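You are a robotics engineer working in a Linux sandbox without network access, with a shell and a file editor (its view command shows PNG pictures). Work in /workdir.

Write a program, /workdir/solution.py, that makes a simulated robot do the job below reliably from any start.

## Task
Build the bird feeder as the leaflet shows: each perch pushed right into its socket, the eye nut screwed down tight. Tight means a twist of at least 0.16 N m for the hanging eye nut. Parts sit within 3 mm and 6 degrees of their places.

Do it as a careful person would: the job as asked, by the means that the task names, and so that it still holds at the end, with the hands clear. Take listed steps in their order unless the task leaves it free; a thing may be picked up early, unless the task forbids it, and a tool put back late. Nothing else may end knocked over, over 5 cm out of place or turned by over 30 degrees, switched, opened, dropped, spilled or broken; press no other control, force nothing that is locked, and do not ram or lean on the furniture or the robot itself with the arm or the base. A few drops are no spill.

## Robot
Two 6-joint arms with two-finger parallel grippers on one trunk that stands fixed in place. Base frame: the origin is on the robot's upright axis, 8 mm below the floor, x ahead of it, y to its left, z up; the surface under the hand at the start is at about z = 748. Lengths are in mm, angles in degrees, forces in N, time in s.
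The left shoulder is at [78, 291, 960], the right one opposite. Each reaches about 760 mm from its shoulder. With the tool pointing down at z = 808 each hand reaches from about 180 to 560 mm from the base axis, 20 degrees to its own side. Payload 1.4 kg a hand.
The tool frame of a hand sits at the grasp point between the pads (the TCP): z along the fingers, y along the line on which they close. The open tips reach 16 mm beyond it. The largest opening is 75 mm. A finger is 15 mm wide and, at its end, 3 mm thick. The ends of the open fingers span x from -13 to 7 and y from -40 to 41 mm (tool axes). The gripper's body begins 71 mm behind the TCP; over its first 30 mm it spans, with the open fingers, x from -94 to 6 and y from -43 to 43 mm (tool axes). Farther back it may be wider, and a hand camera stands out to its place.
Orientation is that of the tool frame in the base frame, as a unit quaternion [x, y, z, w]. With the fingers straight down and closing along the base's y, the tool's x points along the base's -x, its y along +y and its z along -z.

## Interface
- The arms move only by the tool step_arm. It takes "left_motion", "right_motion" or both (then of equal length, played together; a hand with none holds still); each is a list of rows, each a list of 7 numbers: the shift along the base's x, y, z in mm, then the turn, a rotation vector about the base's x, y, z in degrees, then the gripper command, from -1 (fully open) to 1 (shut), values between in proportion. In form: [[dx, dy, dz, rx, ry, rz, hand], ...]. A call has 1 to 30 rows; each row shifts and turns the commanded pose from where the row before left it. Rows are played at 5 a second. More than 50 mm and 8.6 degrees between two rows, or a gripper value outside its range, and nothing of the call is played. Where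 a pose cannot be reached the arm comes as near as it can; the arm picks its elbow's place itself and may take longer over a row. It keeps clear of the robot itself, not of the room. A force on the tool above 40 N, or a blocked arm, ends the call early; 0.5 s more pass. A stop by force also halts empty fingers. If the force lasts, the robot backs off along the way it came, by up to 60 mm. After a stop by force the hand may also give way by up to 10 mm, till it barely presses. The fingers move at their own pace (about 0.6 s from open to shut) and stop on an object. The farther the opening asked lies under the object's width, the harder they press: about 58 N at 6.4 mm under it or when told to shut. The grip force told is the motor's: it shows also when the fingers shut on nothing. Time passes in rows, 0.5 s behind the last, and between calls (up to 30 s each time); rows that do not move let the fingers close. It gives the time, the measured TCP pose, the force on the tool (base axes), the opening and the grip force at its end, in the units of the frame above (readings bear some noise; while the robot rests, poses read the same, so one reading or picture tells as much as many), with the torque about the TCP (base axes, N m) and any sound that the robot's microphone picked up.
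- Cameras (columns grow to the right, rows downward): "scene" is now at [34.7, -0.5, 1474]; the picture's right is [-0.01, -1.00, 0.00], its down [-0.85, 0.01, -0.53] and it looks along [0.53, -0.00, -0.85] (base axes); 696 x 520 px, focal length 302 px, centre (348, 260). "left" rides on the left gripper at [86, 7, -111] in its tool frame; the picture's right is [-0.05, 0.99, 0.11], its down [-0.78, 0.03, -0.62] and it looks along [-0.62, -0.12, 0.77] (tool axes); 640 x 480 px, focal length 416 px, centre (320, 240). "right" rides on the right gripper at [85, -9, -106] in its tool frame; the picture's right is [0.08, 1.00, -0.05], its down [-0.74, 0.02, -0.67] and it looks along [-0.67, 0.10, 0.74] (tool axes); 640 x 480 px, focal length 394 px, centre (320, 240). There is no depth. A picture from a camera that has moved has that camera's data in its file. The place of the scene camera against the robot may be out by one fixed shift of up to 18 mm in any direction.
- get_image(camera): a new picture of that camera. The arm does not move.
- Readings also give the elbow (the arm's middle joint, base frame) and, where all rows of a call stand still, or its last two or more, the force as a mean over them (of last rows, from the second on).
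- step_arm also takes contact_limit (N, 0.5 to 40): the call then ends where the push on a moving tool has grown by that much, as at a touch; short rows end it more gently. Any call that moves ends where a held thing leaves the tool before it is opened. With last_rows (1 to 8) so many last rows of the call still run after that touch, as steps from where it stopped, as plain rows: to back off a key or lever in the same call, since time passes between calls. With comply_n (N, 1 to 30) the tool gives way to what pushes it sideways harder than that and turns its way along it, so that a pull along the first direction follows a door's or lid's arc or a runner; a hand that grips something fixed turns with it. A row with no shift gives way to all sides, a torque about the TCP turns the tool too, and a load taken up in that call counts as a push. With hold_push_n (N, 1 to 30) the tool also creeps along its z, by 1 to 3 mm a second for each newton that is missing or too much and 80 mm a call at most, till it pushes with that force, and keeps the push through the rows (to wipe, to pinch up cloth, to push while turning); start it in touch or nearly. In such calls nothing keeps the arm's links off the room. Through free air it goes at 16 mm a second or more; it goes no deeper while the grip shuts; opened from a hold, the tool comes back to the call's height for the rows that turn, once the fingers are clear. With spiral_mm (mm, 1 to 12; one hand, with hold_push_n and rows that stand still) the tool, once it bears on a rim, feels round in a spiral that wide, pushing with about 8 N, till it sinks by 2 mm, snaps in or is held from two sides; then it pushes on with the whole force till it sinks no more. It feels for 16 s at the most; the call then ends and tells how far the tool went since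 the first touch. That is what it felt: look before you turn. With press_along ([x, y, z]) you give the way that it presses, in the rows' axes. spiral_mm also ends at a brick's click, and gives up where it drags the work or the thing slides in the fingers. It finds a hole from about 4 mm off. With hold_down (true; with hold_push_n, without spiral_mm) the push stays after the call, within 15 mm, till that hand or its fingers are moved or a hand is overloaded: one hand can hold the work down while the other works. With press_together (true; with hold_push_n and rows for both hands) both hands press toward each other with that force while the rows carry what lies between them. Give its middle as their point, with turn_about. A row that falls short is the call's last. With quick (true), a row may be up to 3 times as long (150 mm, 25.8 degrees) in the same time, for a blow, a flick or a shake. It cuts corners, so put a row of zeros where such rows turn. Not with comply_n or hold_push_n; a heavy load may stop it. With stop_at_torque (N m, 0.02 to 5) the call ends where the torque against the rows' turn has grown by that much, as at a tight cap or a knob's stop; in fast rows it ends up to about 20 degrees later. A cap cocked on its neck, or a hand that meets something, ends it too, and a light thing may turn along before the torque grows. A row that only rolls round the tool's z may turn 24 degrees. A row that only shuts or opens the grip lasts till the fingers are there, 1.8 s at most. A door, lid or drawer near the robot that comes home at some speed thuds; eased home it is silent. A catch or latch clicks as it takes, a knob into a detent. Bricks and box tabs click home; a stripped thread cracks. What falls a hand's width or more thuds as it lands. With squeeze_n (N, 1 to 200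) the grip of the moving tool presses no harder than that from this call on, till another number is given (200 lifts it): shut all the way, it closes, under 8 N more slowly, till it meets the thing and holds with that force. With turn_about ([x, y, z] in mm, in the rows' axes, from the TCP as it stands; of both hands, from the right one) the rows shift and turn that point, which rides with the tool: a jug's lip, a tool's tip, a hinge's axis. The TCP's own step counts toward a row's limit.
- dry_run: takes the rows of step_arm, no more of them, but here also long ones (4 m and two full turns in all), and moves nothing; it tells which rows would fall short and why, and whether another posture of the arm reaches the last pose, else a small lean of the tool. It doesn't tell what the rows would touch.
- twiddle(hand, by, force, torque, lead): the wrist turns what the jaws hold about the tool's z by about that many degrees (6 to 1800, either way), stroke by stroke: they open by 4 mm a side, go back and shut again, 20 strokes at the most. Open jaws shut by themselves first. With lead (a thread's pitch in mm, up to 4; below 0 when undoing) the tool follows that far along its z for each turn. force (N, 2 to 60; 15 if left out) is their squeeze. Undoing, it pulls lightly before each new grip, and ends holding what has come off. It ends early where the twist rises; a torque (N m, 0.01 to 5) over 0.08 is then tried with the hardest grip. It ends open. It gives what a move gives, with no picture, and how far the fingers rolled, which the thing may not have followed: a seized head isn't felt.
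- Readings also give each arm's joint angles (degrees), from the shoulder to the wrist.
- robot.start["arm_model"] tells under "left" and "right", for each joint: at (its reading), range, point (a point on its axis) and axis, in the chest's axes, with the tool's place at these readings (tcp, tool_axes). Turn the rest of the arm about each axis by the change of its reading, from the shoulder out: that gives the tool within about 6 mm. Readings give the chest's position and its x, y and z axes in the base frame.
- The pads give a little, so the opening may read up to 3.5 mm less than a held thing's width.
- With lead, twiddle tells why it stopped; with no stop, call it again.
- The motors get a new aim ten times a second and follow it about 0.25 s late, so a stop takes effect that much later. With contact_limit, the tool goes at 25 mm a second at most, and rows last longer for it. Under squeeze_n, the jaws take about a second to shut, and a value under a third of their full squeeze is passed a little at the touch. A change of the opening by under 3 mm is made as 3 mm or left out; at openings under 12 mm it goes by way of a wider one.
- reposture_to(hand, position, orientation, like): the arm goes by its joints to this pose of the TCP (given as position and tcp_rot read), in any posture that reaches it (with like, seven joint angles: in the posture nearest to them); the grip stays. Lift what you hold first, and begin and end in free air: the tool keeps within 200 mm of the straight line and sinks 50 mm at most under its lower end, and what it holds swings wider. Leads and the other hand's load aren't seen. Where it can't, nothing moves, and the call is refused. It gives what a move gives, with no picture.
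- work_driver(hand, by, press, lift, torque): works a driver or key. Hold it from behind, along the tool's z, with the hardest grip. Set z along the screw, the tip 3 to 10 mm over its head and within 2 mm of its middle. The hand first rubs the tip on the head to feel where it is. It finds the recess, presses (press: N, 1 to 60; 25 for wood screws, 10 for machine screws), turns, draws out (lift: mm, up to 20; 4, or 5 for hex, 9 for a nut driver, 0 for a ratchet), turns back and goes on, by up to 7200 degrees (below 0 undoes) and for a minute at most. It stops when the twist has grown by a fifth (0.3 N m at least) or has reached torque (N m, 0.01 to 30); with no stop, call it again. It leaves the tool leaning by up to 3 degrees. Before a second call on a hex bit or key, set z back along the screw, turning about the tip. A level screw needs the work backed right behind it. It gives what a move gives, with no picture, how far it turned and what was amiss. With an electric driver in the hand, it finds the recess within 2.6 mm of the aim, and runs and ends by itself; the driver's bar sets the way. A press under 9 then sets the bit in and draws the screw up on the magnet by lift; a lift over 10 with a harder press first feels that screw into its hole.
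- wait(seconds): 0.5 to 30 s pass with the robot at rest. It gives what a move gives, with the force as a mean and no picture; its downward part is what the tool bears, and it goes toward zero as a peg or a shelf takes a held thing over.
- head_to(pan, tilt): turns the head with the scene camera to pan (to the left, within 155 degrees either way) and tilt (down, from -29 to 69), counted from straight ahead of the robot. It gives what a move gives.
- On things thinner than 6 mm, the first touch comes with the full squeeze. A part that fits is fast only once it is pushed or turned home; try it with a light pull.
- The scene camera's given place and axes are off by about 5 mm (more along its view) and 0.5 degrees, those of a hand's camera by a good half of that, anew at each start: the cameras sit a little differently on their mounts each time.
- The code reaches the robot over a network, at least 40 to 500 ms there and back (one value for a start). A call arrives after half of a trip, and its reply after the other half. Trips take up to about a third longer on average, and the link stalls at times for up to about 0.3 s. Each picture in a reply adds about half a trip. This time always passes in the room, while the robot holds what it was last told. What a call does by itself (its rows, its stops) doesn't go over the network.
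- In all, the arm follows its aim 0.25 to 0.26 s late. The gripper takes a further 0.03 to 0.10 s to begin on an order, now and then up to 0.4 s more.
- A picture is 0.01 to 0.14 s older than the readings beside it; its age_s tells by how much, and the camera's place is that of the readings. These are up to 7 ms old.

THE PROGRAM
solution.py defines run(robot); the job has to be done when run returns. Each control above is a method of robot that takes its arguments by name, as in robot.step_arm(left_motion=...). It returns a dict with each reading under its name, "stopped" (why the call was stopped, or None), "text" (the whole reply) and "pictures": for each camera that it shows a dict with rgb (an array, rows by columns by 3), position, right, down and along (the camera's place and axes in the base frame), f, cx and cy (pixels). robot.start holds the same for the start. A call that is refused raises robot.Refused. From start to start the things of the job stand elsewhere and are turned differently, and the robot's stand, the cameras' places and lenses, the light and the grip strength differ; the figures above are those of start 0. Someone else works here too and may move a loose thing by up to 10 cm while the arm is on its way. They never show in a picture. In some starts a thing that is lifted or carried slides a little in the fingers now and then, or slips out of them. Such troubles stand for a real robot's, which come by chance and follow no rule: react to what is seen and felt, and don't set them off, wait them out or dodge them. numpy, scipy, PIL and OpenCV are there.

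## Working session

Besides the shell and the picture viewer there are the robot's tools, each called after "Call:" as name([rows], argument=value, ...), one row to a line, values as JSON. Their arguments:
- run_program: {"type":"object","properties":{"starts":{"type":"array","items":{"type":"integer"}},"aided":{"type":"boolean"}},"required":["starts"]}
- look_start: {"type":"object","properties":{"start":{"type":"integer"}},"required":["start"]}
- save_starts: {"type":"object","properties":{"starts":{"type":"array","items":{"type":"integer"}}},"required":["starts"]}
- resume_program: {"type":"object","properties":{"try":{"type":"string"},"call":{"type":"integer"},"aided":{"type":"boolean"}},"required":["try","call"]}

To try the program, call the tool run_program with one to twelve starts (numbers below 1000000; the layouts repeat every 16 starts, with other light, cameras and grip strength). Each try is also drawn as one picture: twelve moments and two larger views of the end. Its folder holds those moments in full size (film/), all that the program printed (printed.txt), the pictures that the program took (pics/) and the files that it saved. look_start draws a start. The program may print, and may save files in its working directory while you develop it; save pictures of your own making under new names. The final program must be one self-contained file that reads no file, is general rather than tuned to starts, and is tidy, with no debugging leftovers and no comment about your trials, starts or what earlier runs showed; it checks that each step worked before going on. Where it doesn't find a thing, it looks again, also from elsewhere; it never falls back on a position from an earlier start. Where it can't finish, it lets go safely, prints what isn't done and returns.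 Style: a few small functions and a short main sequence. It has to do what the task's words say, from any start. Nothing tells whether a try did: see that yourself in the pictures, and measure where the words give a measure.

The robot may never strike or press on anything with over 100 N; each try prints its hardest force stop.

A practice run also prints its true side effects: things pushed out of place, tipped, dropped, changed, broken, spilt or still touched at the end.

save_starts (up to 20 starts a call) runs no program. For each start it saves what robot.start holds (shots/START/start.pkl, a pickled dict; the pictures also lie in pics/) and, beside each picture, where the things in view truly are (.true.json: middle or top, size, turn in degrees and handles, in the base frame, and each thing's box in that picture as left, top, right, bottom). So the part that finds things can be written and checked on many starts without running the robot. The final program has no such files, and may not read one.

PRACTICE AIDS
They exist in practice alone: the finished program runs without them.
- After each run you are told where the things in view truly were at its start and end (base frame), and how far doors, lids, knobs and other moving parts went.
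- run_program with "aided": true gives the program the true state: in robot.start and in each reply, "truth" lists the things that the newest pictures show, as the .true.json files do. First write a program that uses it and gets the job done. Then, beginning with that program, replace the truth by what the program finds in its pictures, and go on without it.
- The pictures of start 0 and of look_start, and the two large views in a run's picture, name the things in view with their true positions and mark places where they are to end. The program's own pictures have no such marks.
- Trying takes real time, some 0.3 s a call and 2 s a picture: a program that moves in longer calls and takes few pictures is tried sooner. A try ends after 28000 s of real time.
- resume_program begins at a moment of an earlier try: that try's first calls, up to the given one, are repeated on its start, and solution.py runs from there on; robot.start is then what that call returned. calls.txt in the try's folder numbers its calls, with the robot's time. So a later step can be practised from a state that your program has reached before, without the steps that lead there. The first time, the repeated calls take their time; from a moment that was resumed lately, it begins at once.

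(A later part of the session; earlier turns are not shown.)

```bash
cd /workdir && wc -l src/*.py && cat src/a_geometry.py src/b_shapes.py src/c_belief.py
```

```text
  106 src/a_geometry.py
  129 src/b_shapes.py
   96 src/c_belief.py
  154 src/d_arm.py
  194 src/e_vision.py
   63 src/f_world.py
  281 src/g_motion.py
  303 src/h_handling.py
   59 src/i_stack.py
  209 src/j_perch.py
   66 src/k_nut.py
  182 src/l_detect.py
   57 src/m_survey.py
   59 src/z_main.py
 1958 total
"""Builds the bird feeder: cone, ring, perches, tube, ring, perches, tube, lid, roof, eye nut.

One Kalman filter holds the errors of both arms and the cameras together with the poses of all
parts. It is fed by fitting the parts' outlines to the pictures. All planning is done in the
true frame and turned into the arms' own readings at the last moment. Units: mm, degrees, N.
"""
from collections import namedtuple
from contextlib import suppress

import cv2
import numpy as np
from scipy.linalg import block_diag
from scipy.spatial import ConvexHull, cKDTree
from scipy.spatial.transform import Rotation

X, Y, Z = np.eye(3)
RAD = np.pi / 180
inv, norm = np.linalg.inv, np.linalg.norm


class Trouble(Exception):
    """A step that did not work and cannot be made good where it was noticed."""


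# ---------------------------------------------------------------- geometry

def pose(shift=(0, 0, 0), turn=(0, 0, 0)):
    """Rigid transforms from shifts and rotation vectors."""
    shift, turn = np.broadcast_arrays(np.asarray(shift, float), np.asarray(turn, float))
    result = np.zeros(shift.shape[:-1] + (4, 4))
    matrices = Rotation.from_rotvec(turn.reshape(-1, 3) * RAD).as_matrix()
    result[..., :3, :3] = matrices.reshape(turn.shape + (3,))
    result[..., :3, 3] = shift
    result[..., 3, 3] = 1
    return result


def quaternion_pose(shift, quaternion):
    return pose(shift, Rotation.from_quat(quaternion).as_rotvec() / RAD)


def spin(axis, angle):
    return pose(turn=np.multiply.outer(angle, axis))


def slide(axis, length):
    return pose(np.multiply.outer(length, axis))


def apply(transform, points):
    return points @ np.swapaxes(transform[..., :3, :3], -1, -2) + (
        transform[..., None, :3, 3] if np.ndim(points) > 1 else transform[..., :3, 3])


def origin(transform):
    return transform[..., :3, 3]


def difference(goal, start):
    """Shift and rotation vector, in base axes, that lead from one pose to another."""
    turn = Rotation.from_matrix(goal[..., :3, :3] @ np.swapaxes(start[..., :3, :3], -1, -2))
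    return np.concatenate([origin(goal) - origin(start), turn.as_rotvec() / RAD], -1)


def nudged(start, step):
    """The inverse of difference."""
    result = spin(1, step[..., 3:]) @ start
    result[..., :3, 3] = origin(start) + step[..., :3]
    return result


def adjoint(frame):
    """Maps a small motion in a frame's own axes to a twist about the base origin."""
    axes = frame[:3, :3]
    return np.block([[axes, np.cross(origin(frame), axes.T).T * RAD], [0 * axes, axes * RAD]])


def azimuth(vector):
    return np.arctan2(vector[..., 1], vector[..., 0]) / RAD


def wrap(angle, period=360):
    return (angle + period / 2) % period - period / 2


def unit(vectors):
    return vectors / (norm(vectors, axis=-1, keepdims=True) + 1e-12)


def grid(*ranges):
    return [values.ravel() for values in np.meshgrid(*ranges, indexing="ij")]


def box(*ranges):
    return np.array(grid(*ranges), float).T


def thinned(points, step):
    return points[np.unique(np.rint(points / step), axis=0, return_index=True)[1]]


def aimed(heading, pitch):
    """Tool orientation with level jaws, leaning forward from straight down by pitch."""
    return spin(Z, heading) @ spin(Y, 180 - np.asarray(pitch, float))


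# ---------------------------------------------------------------- shapes

class Solid:
    """A body of revolution, given by its (radius, height) outline."""

    def __init__(self, outline, frame=np.eye(4)):
        self.outline, self.frame = np.array(outline, float), frame
        self.low, (self.radius, self.high) = self.outline[:, 1].min() - 1, self.outline.max(0) + 1
        section = np.zeros((int(4 * (self.high - self.low)) + 2, int(4 * self.radius) + 2), np.uint8)
        cv2.fillPoly(section, [np.rint(4 * (self.outline - (0, self.low))).astype(np.int32)], 1)
        self.section = cv2.erode(section, np.ones((3, 3), np.uint8))

    def revolve(self, planar, angles):
        """(radius, height) vectors turned to the given angles, in the part's axes."""
        radius, height, angles = np.broadcast_arrays(*np.transpose(planar), angles)
        return np.c_[radius * np.cos(angles), radius * np.sin(angles), height] @ self.frame[:3, :3].T

    def cloud(self, step=9):
        """Points all over the surface."""
        points = []
        for a, b in zip(self.outline, np.roll(self.outline, -1, 0)):
            for corner in np.linspace(a, b, int(norm(b - a) / step) + 1, endpoint=False):
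                count = int(2 * np.pi * corner[0] / step) + 3
                points.append(self.revolve(corner, np.arange(count) * 2 * np.pi / count))
        return np.vstack(points) + origin(self.frame)

    def hides(self, points, eye):
        """Which of the points this solid hides from the eye."""
        points, eye = apply(inv(self.frame), points), apply(inv(self.frame), eye)
        rays = unit(eye - points) + 1e-9
        a, b = (rays[:, :2] ** 2).sum(1), (points[:, :2] * rays[:, :2]).sum(1)
        root = np.sqrt(np.maximum(b * b - a * ((points[:, :2] ** 2).sum(1) - self.radius ** 2), 0))
        caps = np.sort((np.array([self.low, self.high]) - points[:, 2:]) / rays[:, 2:])
        near = np.maximum(np.maximum((-b - root) / a, caps[:, 0]), 0.3)
        far = np.minimum(np.minimum((-b + root) / a, caps[:, 1]), norm(eye - points, axis=1))
        hit = far > near
        depths = near[hit, None] + (far - near)[hit, None] * np.linspace(0, 1, 60) ** 1.5
        samples = points[hit, None] + depths[..., None] * rays[hit, None]
        rows = np.rint(4 * (samples[..., 2] - self.low)).astype(int)
        hit[hit] = self.section[rows, np.rint(4 * norm(samples[..., :2], axis=2)).astype(int)].any(1)
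        return hit

    def edges(self, eye, step):
        """Rows of point, tangent, outward normal and 1 (silhouette) or 0 (crease) seen from the eye."""
        eye = apply(inv(self.frame), eye)
        reach, bearing = np.hypot(*eye[:2]) + 1e-9, np.arctan2(eye[1], eye[0])
        sides = np.roll(self.outline, -1, 0) - self.outline
        normals = unit(sides[:, ::-1] * (1, -1))
        rows = []
        for i, (radius, height) in enumerate(self.outline):
            angles = np.linspace(0, 2 * np.pi, max(12, int(2 * np.pi * radius / step)), endpoint=False)
            before, after = (n[0] * (reach * np.cos(angles - bearing) - radius) + n[1] * (eye[2] - height) > 0
                             for n in (normals[i - 1], normals[i]))
            silhouette = (before != after) & (sides[i - 1] @ normals[i] > 0)
            keep = (silhouette | before & after & (normals[i - 1] @ normals[i] < 0.8)) & (radius > 0)
            rows.append(np.c_[self.revolve((radius, height), angles), self.revolve((1, 0), angles + np.pi / 2),
                              self.revolve(normals[i - 1] + normals[i], angles), silhouette][keep])
            graze = (radius - normals[i, 1] * (eye[2] - height) / max(normals[i, 0], 1e-6)) / reach
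            count = int(norm(sides[i]) / step + 0.7)
            if normals[i, 0] > 0.05 and abs(graze) < 1 and count:
                along = self.outline[i] + np.outer((np.arange(count) + 0.5) / count, sides[i])
                for angle in bearing + np.arccos(graze) * np.array([1, -1]):
                    angles = np.full(count, angle)
                    rows.append(np.c_[self.revolve(along, angles), self.revolve(unit(sides[i]), angles),
                                      self.revolve(normals[i], angles), np.ones(count)])
        rows = np.vstack(rows)
        rows[:, :3] += origin(self.frame)
        return rows


# The kit at nominal size; the true size is estimated as one common scale.
ROD_TOP, SOCKET_HEIGHT, SOCKET_MOUTH, SOCKET_FLOOR, PERCH_HALF, EYE_HEIGHT = 247, 15.7, 48, 30, 35, 28.5
SOCKET = [(0, 28.6), (7.7, 28.6), (7.7, SOCKET_MOUTH), (5.5, SOCKET_MOUTH), (4.2, 46.1),
          (4.2, SOCKET_FLOOR), (0, SOCKET_FLOOR)]
EYE = [(13 + 3.1 * np.cos(a), 3.1 * np.sin(a)) for a in np.arange(0, 360, 36) * RAD]
SHAPES = {
    "base": [Solid([(0, 0), (68.8, 0), (69.7, 0.8), (69.7, 11.4), (65.9, 11.4), (65.9, 3.9), (28.7, 3.9),
                    (28.7, 10.9), (25.3, 10.9), (25.3, 3.9), (0, 3.9)]),
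             Solid([(0, 3.9), (3, 3.9), (3, 229), (2.7, 229.5), (2.7, ROD_TOP), (0, ROD_TOP)])],
    "cone": [Solid([(3.6, 0), (20.5, 0), (20.5, 3), (7.4, 20), (7.4, 34.8), (3.6, 34.8)])],
    "ring": [Solid([(21.8, 0), (23.9, 0), (25, 1), (25, 6.6), (28.8, 6.6), (28.8, 50.8), (25, 50.8), (25, 56.4),
                    (23.9, 57.9), (21.8, 57.9)]),
             Solid(SOCKET, pose(SOCKET_HEIGHT * Z, 90 * Y)), Solid(SOCKET, pose(SOCKET_HEIGHT * Z, -90 * Y))],
    "tube": [Solid([(25.6, 0), (28.9, 0), (28.9, 49.5), (25.6, 49.5)])],
    "lid": [Solid([(3.4, 0), (23.3, 0), (24.1, 0.6), (24.1, 7.2), (28.8, 7.2), (28.8, 11.4), (8.8, 11.9),
                   (8.8, 23.7), (3.4, 23.7)])],
    "roof": [Solid([(3.5, 19.9), (57, 0), (59.9, 0), (59.9, 2.6), (11.3, 21.8), (11.3, 35.4), (3.5, 35.4)])],
    "perch": [Solid([(0, -PERCH_HALF), (3, -PERCH_HALF), (4, -33.3), (4, 33.3), (3, PERCH_HALF), (0, PERCH_HALF)],
                    spin(Y, 90))],
    "nut": [Solid([(2.8, 0), (9.8, 0), (9.8, 16.3), (0, 16.3), (0, 12), (2.8, 12)]),
            Solid(EYE, pose(EYE_HEIGHT * Z, 90 * X))],
}
CLOUDS = {kind: thinned(np.vstack([solid.cloud() for solid in solids]), 5) for kind, solids in SHAPES.items()}


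class Hull:
    """A convex piece of the robot, or of what it carries."""

    def __init__(self, *points):
        hull = ConvexHull(np.vstack(points))
        self.corners = hull.points[hull.vertices]
        self.planes = np.unique(hull.equations.round(3), axis=0).astype(np.float32)
        faces = hull.points[hull.simplices]
        self.cloud = thinned(np.linspace(faces, np.roll(faces, 1, 1), 16).reshape(-1, 3), 20)

    def distance(self, frames, points):
        """A lower bound on the distance to the points, for the piece in each of the frames."""
        reach = apply(frames, self.corners)
        near = points[((points > reach.min((0, 1)) - 60) & (points < reach.max((0, 1)) + 60)).all(1)]
        planes = self.planes @ inv(frames).astype(np.float32)
        gaps = planes @ np.c_[near, np.ones(len(near))].T.astype(np.float32)
        return gaps.max(1).min(1, initial=60)


LOADS = {kind: Hull(box(*np.transpose([cloud.min(0), cloud.max(0)])) * 1.03) for kind, cloud in CLOUDS.items()}
KNUCKLE = [(6, 0, -15), (6, 9, -15), (-24, 0, -15), (-24, 11, -15), (-8, 11, -15)]
FINGER = [Hull(box((-6, 5), (0, 3), [16]), KNUCKLE),
          Hull(KNUCKLE, box([6], (0, 24), (-50, -66)), box((-60, -28), (0, 37), [-52]), box((-94, -28), (0, 37), [-66]))]
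PALM = [Hull(box((-94, 6), (-43, 43), (-71, -101))), Hull(box((-78, -10), (-34, 34), (-101, -200)))]
LENS = Hull(box((-14, 14), (-14, 14), (-27, 2)))
BOOM = Hull(box([-15], (-12, 12), (-115, -140)), box([95], (-20, 20), (-120, -135)))
UPPER_ARM = Hull(box((-40, 40), (-45, 45), (80, 300)))
FOREARM = Hull(box((-95, 35), (-45, 45), (-35, 60)), box((-95, -25), (-45, 45), [280]))
WRIST = Hull(box((-65, 45), (-40, 40), (-30, 110)))
PLATFORM = np.vstack([box([165], np.arange(-470, 471, 20), np.arange(755, 896, 20)),
                      box([85, 105, 125, 145], np.arange(-470, 471, 20), [895]),
                      box([60], (-40, 0, 40), np.arange(910, 1400, 30))])


# ---------------------------------------------------------------- the estimate

class Belief:
    """Mean and covariance of everything that is uncertain."""

    def __init__(self, size=158):
        self.mean, self.cov, self.used = np.zeros(size), np.zeros((size, size)), 0

    def add(self, spread):
        index = np.arange(self.used, self.used + len(spread))
        self.used += len(spread)
        self.fade(index, spread, 0)
        return index

    def fade(self, index, spread, keep):
        """Lets entries drift toward zero with the given spread; keep = 0 forgets them wholly."""
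        self.mean[index] *= keep
        self.cov[index] *= keep
        self.cov[:, index] *= keep
        self.cov[index, index] += (1 - keep ** 2) * np.square(spread)

    def state(self):
        return self.mean.copy(), self.cov.copy()

    def restore(self, state):
        self.mean, self.cov = (entries.copy() for entries in state)

    def gain(self, jacobian, information):
        spread = jacobian @ self.cov @ jacobian.T
        return self.cov @ jacobian.T @ inv(np.eye(len(spread)) + information @ spread)

    def tighten(self, jacobian, information):
        self.cov -= self.gain(jacobian, information) @ information @ jacobian @ self.cov
        self.cov = (self.cov + self.cov.T) / 2

    def observe(self, jacobian, misfit, noise):
        information = np.diag(1 / np.square(noise))
        self.mean = self.mean + self.gain(jacobian, information) @ information @ misfit
        self.tighten(jacobian, information)


class Frame:
    """An uncertain pose that rides on its parent frame."""

    def __init__(self, belief, parent, place, spread):
        self.belief, self.index = belief, belief.add(spread)
        self.put(parent, place, spread)

    def put(self, parent, place, spread):
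        """Forgets what was known: the frame is now at about this place in the base frame."""
        self.parent, self.nominal = parent, inv(parent.pose()) @ place if parent else place
        self.belief.fade(self.index, spread, 0)

    def loosen(self, spread):
        self.belief.cov[self.index, self.index] += np.square(spread)

    def local(self):
        return self.nominal @ pose(*self.belief.mean[self.index].reshape(2, 3))

    def pose(self):
        return self.parent.pose() @ self.local() if self.parent else self.local()

    def jacobian(self):
        """The frame's twist for each entry of the belief."""
        result = self.parent.jacobian() if self.parent else np.zeros((6, len(self.belief.mean)))
        result[:, self.index] = adjoint(self.pose())
        return result


class Part(Frame):
    def __init__(self, world, kind, place, spread):
        super().__init__(world.belief, world.table, place, spread)
        self.kind, self.world = kind, world

    def shape(self):
        """The transform from the nominal shape to the base frame."""
        return self.pose() @ np.diag([self.world.scale] * 3 + [1])

    def point(self, *local):
        return apply(self.shape(), np.array(local, float))

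    def cloud(self):
        return apply(self.shape(), CLOUDS[self.kind])

    def scatter(self, shift, turn=0):
        """Adds the doubt that the part has shifted along the table and, if that shows, turned on it."""
        up = np.outer(self.pose()[2, :3], self.pose()[2, :3])
        turn *= self.kind in ("ring", "perch") or up[2, 2] < 0.98
        self.belief.cov[np.ix_(self.index, self.index)] += block_diag(shift ** 2 * (np.eye(3) - up), turn ** 2 * up)

    def lay(self, place, doubt):
        """The part now lies on the table at about this place."""
        self.put(self.world.table, place, {"nut": (1, 1, 1, 3, 3, 3), "perch": (0, 0, 1.5, 0, 4, 0)}.get(self.kind, [0.03] * 6))
        self.scatter(doubt, 2 * doubt)
```

```bash
cd /workdir && cat src/d_arm.py src/f_world.py
```

```text
# ---------------------------------------------------------------- the arms

JOINT_AXES = np.array([Z, Y, Y, Y, X, Z])
JOINT_SHIFTS = np.array([(0, 0, 0), (20, 0, 0), (0, 0, 264), (-60, 0, 245), (0, 0, 74), (0, 0, 0)])
JOINT_LIMITS = np.array([(-140, -85, 18, -88, -88, -118), (140, 118, 170, 88, 88, 118)])
WRIST_TO_TCP = pose((44, 0, 166.4))
MASSES = [(1, (0, 0, 132), 1.3), (2, (-30, 0, 122), 1.0), (3, (0, 0, 37), 0.4), (5, (4, 0, 66), 1.0)]
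BACKLASH = np.array([0.12, 0, 0, 0, 0.06, 0.02])
JOINT_PLAY = (0.06, 0.05, 0.06, 0.1, 0.1, 0.1)
STIFFNESS = np.array([80, 80, 80, 10, 10, 10]) * RAD * 1000
WIDE_OPEN = 75


def link_frames(shoulder, joints):
    """The frames of the six links and of the tool."""
    frames = [shoulder]
    for i in range(6):
        frames.append(frames[-1] @ pose(JOINT_SHIFTS[i], np.multiply.outer(joints[..., i], JOINT_AXES[i])))
    return frames[1:] + [frames[-1] @ WRIST_TO_TCP]


def joint_angles(shoulder, tools):
    """Joint angles for tool poses, and by how many mm each pose lies inside the arm's reach."""
    wrist = inv(shoulder) @ tools @ inv(WRIST_TO_TCP)
    pan = azimuth(origin(wrist))
    planar = spin(Z, -pan) @ wrist
    euler = Rotation.from_matrix(planar[..., :3, :3].reshape(-1, 3, 3)).as_euler("YXZ", degrees=True)
    pitch, yaw, roll = (angle.reshape(np.shape(pan)) for angle in euler.T)
    out = planar[..., 0, 3] - 20 - 74 * np.sin(pitch * RAD)
    up = planar[..., 2, 3] - 74 * np.cos(pitch * RAD)
    upper, fore, span = 264, np.hypot(60, 245), np.hypot(out, up)
    bend = np.arccos(np.clip((span ** 2 - upper ** 2 - fore ** 2) / (2 * upper * fore), -1, 1))
    lift = (np.arctan2(out, up) - np.arctan2(fore * np.sin(bend), upper + fore * np.cos(bend))) / RAD
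    elbow = (bend + np.arctan2(60, 245)) / RAD
    return np.stack([pan, lift, elbow, wrap(pitch - lift - elbow), yaw, roll], -1), upper + fore - span


def gravity_torques(joints):
    frames = link_frames(np.eye(4), joints)
    torques = np.zeros(np.shape(joints))
    for link, centre, mass in MASSES:
        for i in range(1, min(link, 4) + 1):
            lever = apply(frames[link], np.array(centre)) - origin(frames[i])
            torques[..., i] += (np.cross(lever, -0.0098 * mass * Z) * (frames[i][..., :3, :3] @ JOINT_AXES[i])).sum(-1)
    return torques


def levers(frames, point):
    """How fast each joint moves the point, in mm a radian."""
    return np.stack([np.cross(frame[..., :3, :3] @ axis, point - origin(frame))
                     for frame, axis in zip(frames, JOINT_AXES)], -2)


def yielding(joints, force):
    """By how much the joints' commands must lead for the tool to exert this force."""
    frames = link_frames(np.eye(4), joints)
    return (levers(frames, origin(frames[-1])) * force[..., None, :]).sum(-1) / STIFFNESS


class Lag(Belief):
    """Learns how far the soft joints stay behind their commands, from weight and from friction."""
    LOCAL = np.array([0.03, 0.1, 0.1, 0.2, 0.1, 0.06])
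    SCATTER = np.array([0.3, 0.4, 0.6, 0.7, 0.5, 0.5])

    def __init__(self):
        super().__init__(25)
        self.local = self.add(self.LOCAL)
        self.add([0, 0.04, 0.03, 0.2, 0.2, 0] + [0.06] * 6 + [0, 0.015, 0, 0, 0, 0])
        self.mean[12:24] = [0.22, 0.2, 0.2, 0.35, 0.35, 0.3] + [0, 0.06, 0.04, 0, 0, 0]
        self.weight = self.add([0])

    def carry(self, weight):
        self.fade(self.weight, [0.2 * weight], 0)
        self.mean[self.weight] = weight

    def slopes(self, joints, sides):
        torques = gravity_torques(joints)
        terms = np.broadcast_arrays(1, torques, sides, sides * abs(torques))
        return np.concatenate([term[..., None] * np.eye(6) for term in terms] + [yielding(joints, Z)[..., None]], -1)

    def predict(self, joints, sides):
        """The lag at these angles for joints that slide upward (side 1) or downward (-1)."""
        return self.slopes(joints, sides) @ self.mean

    def learn(self, joints, sides, lag, noise):
        self.observe(self.slopes(joints, sides), (lag - self.predict(joints, sides)).clip(-1, 1), noise * self.SCATTER)


def camera_pose(picture):
    axes = Rotation.from_matrix(np.transpose([picture[key] for key in ("right", "down", "along")]))
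    return pose(picture["position"], axes.as_rotvec() / RAD)


class Arm:
    """One arm: what it reads, what it was told, and where its links truly are."""

    def __init__(self, belief, name, start):
        self.belief, self.name, self.load, self.posture = belief, name, None, None
        self.mount = pose((60, 300 if name == "left" else -300, 960))
        self.shoulder = Frame(belief, None, self.mount, (9, 9, 9, 0.5, 0.9, 0.3))
        self.offsets = belief.add((0.5, 0.7, 0.7, 2.5, 2.5, 2.5))
        self.sag = belief.add((0, 0.03, 0.03, 0.25, 0.3, 0))
        belief.mean[self.sag] = (0, 0.05, 0.03, 0.3, 0.5, 0)
        self.play = belief.add(JOINT_PLAY)
        self.aim = self.reading(start)
        self.joints, self.slack, self.lag = joint_angles(self.mount, self.aim)[0], np.zeros(6), Lag()
        self.command, self.force, self.grip, self.opening = self.joints, np.zeros(3), WIDE_OPEN, WIDE_OPEN
        self.camera_mount = inv(self.aim) @ camera_pose(start["pictures"][name])
        self.camera = Frame(belief, self, self.pose() @ self.camera_mount, (2, 2, 2, 0.3, 0.3, 0.3))

    def reading(self, reply):
        return quaternion_pose(reply[self.name + "_position"], reply[self.name + "_tcp_rot"])

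    def follow(self, tool):
        """Takes in a new reading of the tool's pose."""
        joints = joint_angles(self.mount, tool)[0]
        self.slack = np.clip(self.slack - (joints - self.joints), -BACKLASH, BACKLASH)
        self.belief.fade(self.play, JOINT_PLAY, np.exp(-norm(joints - self.joints) / 25))
        self.lag.fade(self.lag.local, Lag.LOCAL, np.exp(-norm(joints - self.joints) / 150))
        self.joints = joints

    def errors(self, joints):
        mean = self.belief.mean
        return mean[self.offsets] + mean[self.sag] * gravity_torques(joints) + mean[self.play] + self.slack

    def links(self, joints):
        return link_frames(self.shoulder.pose(), joints + self.errors(joints))

    def pose(self):
        return self.links(self.joints)[-1]

    def jacobian(self):
        result = self.shoulder.jacobian()
        twists = np.array([adjoint(link)[:, 3:] @ axis for link, axis in zip(self.links(self.joints), JOINT_AXES)]).T
        result[:, self.offsets] = result[:, self.play] = twists
        result[:, self.sag] = twists * gravity_torques(self.joints)
        return result

    def solve(self, tools):
        """The readings at which the tool truly has these poses, and the room to the arm's limits."""
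        joints, reach = joint_angles(self.shoulder.pose(), tools)
        joints = joints - self.errors(joints - self.errors(joints))
        room = np.minimum(joints - JOINT_LIMITS[0], JOINT_LIMITS[1] - joints).min(-1)
        return joints, np.minimum(room, reach)

    def pieces(self, joints, opening):
        """The convex pieces of arm and hand with their frames; the four finger pieces come first."""
        links = self.links(joints)
        tool = links[-1]
        jaws = [tool @ np.diag([1, side, 1, 1]) @ slide(Y, opening / 2) for side in (1, -1)]
        return ([(hull, jaw) for hull in FINGER for jaw in jaws] + [(hull, tool) for hull in PALM + [BOOM]]
                + [(LENS, tool @ self.camera_mount), (WRIST, links[3]), (FOREARM, links[2]), (UPPER_ARM, links[1])])


# ---------------------------------------------------------------- the robot in its room

KIT = ["base", "roof", "ring", "ring", "lid", "cone", "tube", "tube"] + ["perch"] * 4 + ["nut"]


class World:
    """The robot's controls together with all that is known about the room."""

    def __init__(self, robot):
        self.robot, self.belief, self.rng = robot, Belief(), np.random.default_rng(0)
        self.growth = self.belief.add([0.04])[0]
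        self.table = Frame(self.belief, None, slide(Z, 745), (0, 0, 7, 0, 0, 0))
        self.arms = [Arm(self.belief, name, robot.start) for name in ("left", "right")]
        neck = Frame(self.belief, None, np.eye(4), (9, 9, 9, 0, 0, 0))
        self.head = Frame(self.belief, neck, camera_pose(robot.start["pictures"]["scene"]), (5, 5, 8, 0.6, 0.6, 0.6))
        self.parts, self.stack, self.pushed = [], [], []
        self.missing = [Part(self, kind, np.eye(4), np.zeros(6)) for kind in KIT]
        self.fixtures, self.grain, self.line = PLATFORM, None, 90
        self.area = ConvexHull(box((420, 620), (-300, 300))).equations

    @property
    def scale(self):
        return 1 + self.belief.mean[self.growth]

    @property
    def level(self):
        return origin(self.table.pose())[2]

    def other(self, arm):
        return self.arms[arm is self.arms[0]]

    def loose(self, *kinds):
        """The parts, of any kind or of these, that lie on the table."""
        return [part for part in self.parts
                if part.parent is self.table and part not in self.stack and part.kind in (kinds or SHAPES)]

    def lose(self, part):
        self.parts.remove(part)
        self.missing.append(part)

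    def call(self, control, **arguments):
        reply = getattr(self.robot, control)(**arguments)
        for arm in self.arms:
            arm.follow(arm.reading(reply))
            arm.opening, arm.posture = max(reply[arm.name + "_grip_width"], 0), reply[arm.name + "_joint angles"]
        return reply

    def view(self, arm=None):
        """A new picture from a hand's camera, or from the head's."""
        name = arm.name if arm else "scene"
        picture = self.robot.get_image(camera=name)["pictures"][name]
        if arm:
            arm.follow(camera_pose(picture) @ inv(arm.camera_mount))
        else:
            self.head.nominal = camera_pose(picture)
        return View(self, picture, arm.camera if arm else self.head)


def look(world, arm, parts=None):
    """Fits the parts, by default all, to a new picture and tells for each whether it was found."""
    return fit_all(world.view(arm), parts or world.parts)
```

```bash
cd /workdir && cat src/g_motion.py
```

```text
# ---------------------------------------------------------------- moving

def obstacles(world, arm, ignore=()):
    """Points on everything that an arm has to keep clear of."""
    other = world.other(arm)
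    clouds = [part.cloud() for part in world.parts if part is not arm.load and part not in ignore]
    if other not in ignore:
        clouds += [apply(frame, hull.cloud) for hull, frame in other.pieces(other.joints, other.opening)]
    return np.vstack(clouds + [world.fixtures])


def clearance(world, arm, joints, points, opening=None, loaded=True):
    """The least distance of an arm from the points and the table, for each row of joint angles."""
    pieces = arm.pieces(joints, arm.opening if opening is None else opening)
    if arm.load and loaded:
        pieces.append((LOADS[arm.load.kind], pieces[4][1] @ arm.load.local()))
    gaps = [np.minimum(hull.distance(frames, points), apply(frames, hull.corners)[..., 2].min(1) - world.level)
            for hull, frames in pieces]
    outward = (spin(Z, -joints[:, 0]) @ link_frames(np.eye(4), joints)[4])[:, 0, 3]
    return np.min(gaps + [outward - 70], 0)


def joint_line(start, goal, step=2.5):
    return np.linspace(start, goal, int(abs((goal - start) * (1, 1, 1, 0.6, 0.5, 0.4)).max() / step) + 2)


def find_path(world, arm, goal, margin=25):
    """Joint waypoints to the goal that keep a margin, as far as both ends allow it."""
    points, ends = obstacles(world, arm), np.array([arm.joints, goal])
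    tight = np.minimum(clearance(world, arm, ends, points) - 3, margin)

    def free(start, end):
        line = joint_line(start, end)
        needed = np.minimum((tight + 0.8 * abs(line[:, None] - ends).max(2)).min(1), margin)
        return (clearance(world, arm, line, points) >= needed).all()

    if free(*ends):
        return [arm.joints, goal]
    trees = [[[end]] for end in ends]
    for attempt in range(400):
        near, far = trees[attempt % 2], trees[1 - attempt % 2]
        route = near[world.rng.integers(len(near))] if attempt > 20 else near[0]
        lean = np.array([0, -12, 0, 0, 0, 0]) + 0.2 * (far[0][0] - route[-1])
        step = world.rng.uniform(0.3, 1.2) * (lean + world.rng.normal(size=6) * (10, 12, 15, 15, 12, 12))
        via = np.clip(route[-1] + step, *JOINT_LIMITS)
        if free(route[-1], via):
            near.append(route + [via])
            for rest in sorted(far, key=lambda rest: norm(rest[-1] - via))[:2]:
                if free(via, rest[-1]):
                    path = near[-1] + rest[::-1]
                    for i in range(len(path) - 2, 0, -1):
                        if free(path[i - 1], path[i + 1]):
                            del path[i]
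                    return path[::-1] if attempt % 2 else path
    return None


def rows_to(arm, commands):
    """step_arm rows through joint commands, and the aim they end at. They are rounded as the robot rounds them."""
    rows, aim = [], arm.aim
    for goal in link_frames(arm.mount, commands)[-1]:
        step = difference(goal, aim)
        rows.append(np.r_[step[:3].round(1), step[3:].round(2), 1 - 2 * arm.grip / WIDE_OPEN].tolist())
        aim = nudged(aim, np.array(rows[-1][:6]))
    return rows, aim


def subdivided(commands, counts):
    return np.vstack([np.linspace(a, b, count + 1)[1:] for a, b, count in zip(commands, commands[1:], counts)])


def compose(commands, forces):
    """Rows and final aim for each arm that goes through joint commands while its force goes over to a given one."""
    lines, counts = {}, 1
    for arm, joints in commands.items():
        joints = np.vstack([arm.command, joints])
        pushes = np.linspace(arm.force, forces.get(arm, arm.force), len(joints))
        lines[arm] = np.clip(joints + yielding(joints, pushes), *JOINT_LIMITS)
        aims = link_frames(arm.mount, lines[arm])[-1]
        lengths = norm(difference(aims[1:], aims[:-1]).reshape(-1, 2, 3), axis=2)
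        counts = np.maximum(counts, (lengths / (46, 8.1)).max(1).astype(int) + 1)
    return {arm: rows_to(arm, subdivided(line, counts)) for arm, line in lines.items()}


def play(world, commands, forces={}, **options):
    """Plays rows of joint commands, for one arm or for both."""
    motions = {}
    for arm, (rows, aim) in compose(commands, forces).items():
        motions[arm.name + "_motion"] = rows
        arm.aim, arm.command, arm.force = aim, commands[arm][-1], forces.get(arm, arm.force) * np.ones(3)
    for first in range(0, len(rows), 30):
        reply = world.call("step_arm", **{key: rows[first:first + 30] for key, rows in motions.items()}, **options)
        if reply["stopped"] or "out of reach" in reply["text"]:
            note("STOPPED", reply["stopped"], [line for line in reply["text"].splitlines() if "out of reach" in line])
            for arm in commands:
                take_aim(world, arm)
            raise Trouble(f"a move ended early ({reply['stopped'] or 'out of reach'})")
    return reply


def take_aim(world, arm):
    """Makes the arm's aim known again after a stop: it is set to where the arm is."""
    here = link_frames(arm.mount, arm.joints)[-1]
    position, turn = origin(here).round(1), Rotation.from_matrix(here[:3, :3]).as_quat().round(3)
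    arm.aim, arm.command, arm.force = quaternion_pose(position, turn), arm.joints, np.zeros(3)
    with suppress(world.robot.Refused):
        world.call("reposture_to", hand=arm.name, position=position.tolist(), orientation=turn.tolist(), like=arm.posture)


def bear(world, forces, rows=5, shaken=None):
    """Lets arms push, from where they are, with these forces, or with as much of them as the robot allows."""
    commands = {arm: np.linspace(arm.command, arm.joints + arm.lag.predict(arm.joints, 0), rows + 1)[1:] for arm in forces}
    if shaken:
        commands[shaken] += tremor(rows)
    while max(norm(force) for force in forces.values()) > 2.5:
        trial = world.robot.dry_run(**{arm.name + "_motion": plan[0] for arm, plan in compose(commands, forces).items()})
        if "short by" not in trial["text"]:
            break
        note("DRY", trial["text"][:60])
        forces = {arm: 0.8 * force for arm, force in forces.items()}
    play(world, commands, forces)


def set_jaws(world, arm, opening, **options):
    arm.grip = opening
    play(world, {arm: np.tile(arm.command, (2, 1))}, **options)


def paced(arm, line, pace, turn):
    """Thins a dense line of joint angles out to rows of at most that shift and turn, which start and end gently."""
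    tools = link_frames(arm.mount, line)[-1]
    steps = difference(tools[1:], tools[:-1])
    progress = np.r_[0, np.cumsum(np.maximum(norm(steps[:, :3], axis=1) / pace, norm(steps[:, 3:], axis=1) / turn))]
    count = int(progress[-1] + 2)
    speeds = np.minimum(np.minimum(np.arange(count), np.arange(count)[::-1]) + 1, 2)
    where = np.cumsum(speeds) / speeds.sum() * progress[-1]
    return np.transpose([np.interp(where, progress, angles) for angles in line.T])


def led(arm, legs):
    """Commands that lead the joints along legs of rows, ahead of them by their lag, and the last leg's sides."""
    starts = [arm.joints] + [leg[-1] for leg in legs]
    sides = [np.clip((leg[-1] - start) / 0.15, -1, 1) for leg, start in zip(legs, starts)]
    return np.vstack([leg + arm.lag.predict(leg, side) for leg, side in zip(legs, sides)]), sides[-1]


def move_freely(world, arm, commands, sides, noise):
    """Plays commands that should touch nothing, and learns from where the joints come to rest."""
    play(world, {arm: commands})
    lag = arm.command - arm.joints
    if abs(lag).max() > 3.5:
        note("LAG", lag)
        take_aim(world, arm)
        raise Trouble(f"the {arm.name} arm is held back")
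    arm.lag.learn(arm.joints, sides, lag, noise)


def travel(world, arm, goal, polite=True):
    """Goes through free air to these joint angles. If polite, an idle arm that is in the way is parked first."""
    path = find_path(world, arm, goal)
    if not path and polite and world.other(arm).grip:
        hover(world, world.other(arm), polite=False)
        path = find_path(world, arm, goal)
    path = path or find_path(world, arm, goal, 12)
    if not path:
        raise Trouble(f"there is no free way for the {arm.name} arm")
    move_freely(world, arm, *led(arm, [paced(arm, joint_line(*leg), 40, 7.5) for leg in zip(path, path[1:])]), 1)


def straight(arm, tool, pace):
    """Legs of rows that take the tool straight to a true pose, at a pace in mm a row."""
    way = difference(tool, arm.pose())
    shares = np.linspace(0, 1, int(norm(way * (1, 1, 1, 3, 3, 3)) / 30) + 2)[1:, None]
    line = arm.solve(nudged(np.array([arm.pose()] * len(shares)), shares * way))[0]
    rows = paced(arm, np.vstack([arm.joints, line]), pace, 6)
    return np.array_split(rows, min(len(shares), len(rows)))


def glide(world, arm, tool, pace=12):
    """Goes straight to a tool pose, to within a few millimetres."""
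    return play(world, {arm: led(arm, straight(arm, tool, pace))[0]})


def tremor(count):
    """Offsets for so many rows that shake the joints loose from their friction, fading toward the end."""
    sizes = np.minimum(1.05 + 0.16 * np.arange(count), 2.5) * (-1) ** np.arange(count)
    return np.outer(np.r_[0, sizes[1:]][::-1], (0.25, 0.6, -0.45, 0.4, 0.4, 0.3))


def settle(world, arm, tool, tolerance=2, tries=3):
    """Goes straight and exactly to a tool pose, and tells by how much it is still off."""
    for _ in range(tries):
        line = straight(arm, tool, 8)
        goal = line[-1][-1]
        if norm(origin(tool) - origin(arm.pose())) > 10:
            approach, rest = led(arm, line)[0], np.tile(goal, (11, 1))
        else:
            approach, rest = np.zeros((0, 6)), np.vstack([np.linspace(arm.joints, goal, 5)] + [goal] * 9)
        move_freely(world, arm, np.vstack([approach, rest + arm.lag.predict(goal, 0) + tremor(len(rest))]), 0, 0.28)
        error = norm(origin(tool) - origin(arm.pose()))
        note("settle", difference(tool, arm.pose()))
        if error < tolerance:
            break
    return error


def stir(world, arm, way, radius):
    """Shakes the tool round in a spiral across the way that it presses, so that its load finds a hole."""
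    phase = np.linspace(0, 1, 30)
    offsets = spin(way, 900 * phase)[:, :3, :3] @ unit(np.cross(way, X + Z)) * radius * np.sin(np.pi * phase)[:, None]
    play(world, {arm: arm.command + arm.solve(pose(offsets) @ arm.pose())[0] - arm.joints + tremor(30)})


def hover(world, arm, outward=95, radius=220, polite=True):
    """Takes a hand above everything on the table; by default off to its side, where it hides nothing."""
    heading = outward if arm.name == "left" else -outward
    tool = arm.mount @ spin(Z, heading) @ pose((radius, 0, 105)) @ aimed(0, 20)
    travel(world, arm, joint_angles(arm.mount, tool)[0], polite)


SIGHT = 24


def viewpoints(world, arm, target, distances, elevations, points, margin=25):
    """Free joint angles from which the hand's camera sees the target, with their headings and elevations."""
    heading, distance, elevation = grid(np.arange(-130, 131, 10), distances, elevations)
    sight = spin(Y, -SIGHT)[:3, 2]
    tools = pose(target) @ aimed(heading, 90 - SIGHT - elevation) @ slide(sight, -distance) @ pose(-origin(arm.camera_mount))
    joints, room = arm.solve(tools)
    keep = room > 5
    if keep.any():
        keep[keep] = clearance(world, arm, joints[keep], points, WIDE_OPEN) > margin
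    return joints[keep], heading[keep], distance[keep], elevation[keep]


def body_cloud(arm, tools):
    """Points on the arm for each of the tool poses."""
    pieces = arm.pieces(arm.solve(np.array(tools))[0], WIDE_OPEN)
    return thinned(np.vstack([apply(frames, hull.cloud).reshape(-1, 3) for hull, frames in pieces]), 20)


def ease(world, arm, stages, points, opening, loaded=False):
    """How roomy each candidate is through all its stages (tool poses): above zero it can be done."""
    joints, room = zip(*(arm.solve(tools) for tools in stages))
    score = np.minimum(np.min(room, 0) - 3, 12)
    for stage in joints:
        good = score > 0
        if good.any():
            score[good] = np.minimum(score[good], clearance(world, arm, stage[good], points, opening, loaded))
    return score + 0.02 * np.minimum(np.min(room, 0), 40) * (score > 0)


def in_sight(eyes, target, points):
    """Which of the eyes see the target past all the points."""
    ranges = np.arange(45, 185, 5)
    gaps = cKDTree(points).query(target + unit(eyes - target)[:, None] * ranges[:, None], distance_upper_bound=20)[0]
    return (gaps > 3 + 0.08 * ranges).all(1)


def stand_by(world, arm, target, bearing, keep_out=np.zeros((0, 3))):
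    """Takes an arm to where its camera sees the target across the bearing, and clear of the keep_out points."""
    points = np.vstack([obstacles(world, arm), keep_out])
    joints, heading, distance, elevation = viewpoints(world, arm, target, (190, 240, 300, 390), (5, 20, 35, 55), points)
    if len(joints):
        eyes = origin(arm.links(joints)[-1] @ arm.camera_mount)
        across = norm(np.cross(unit(eyes - target), spin(Z, bearing)[:3, 0]), axis=1)
        clear = in_sight(eyes, target, np.vstack([obstacles(world, arm, [world.other(arm)]), keep_out]))
        scores = across ** 2 / distance * (1 - abs(elevation - 15) / 80) * (0.1 + clear)
        for i in np.argsort(-scores)[:3]:
            if find_path(world, arm, joints[i]):
                note("stand by", heading[i], distance[i], elevation[i], scores[i] * 200)
                return travel(world, arm, joints[i])
    hover(world, arm)


def make_way(world, arm, keep_out):
    """Parks an arm if it is near the keep_out points."""
    if min(hull.distance(frames, keep_out) for hull, frames in arm.pieces(arm.joints[None], arm.opening)) < 40:
        hover(world, arm)
```

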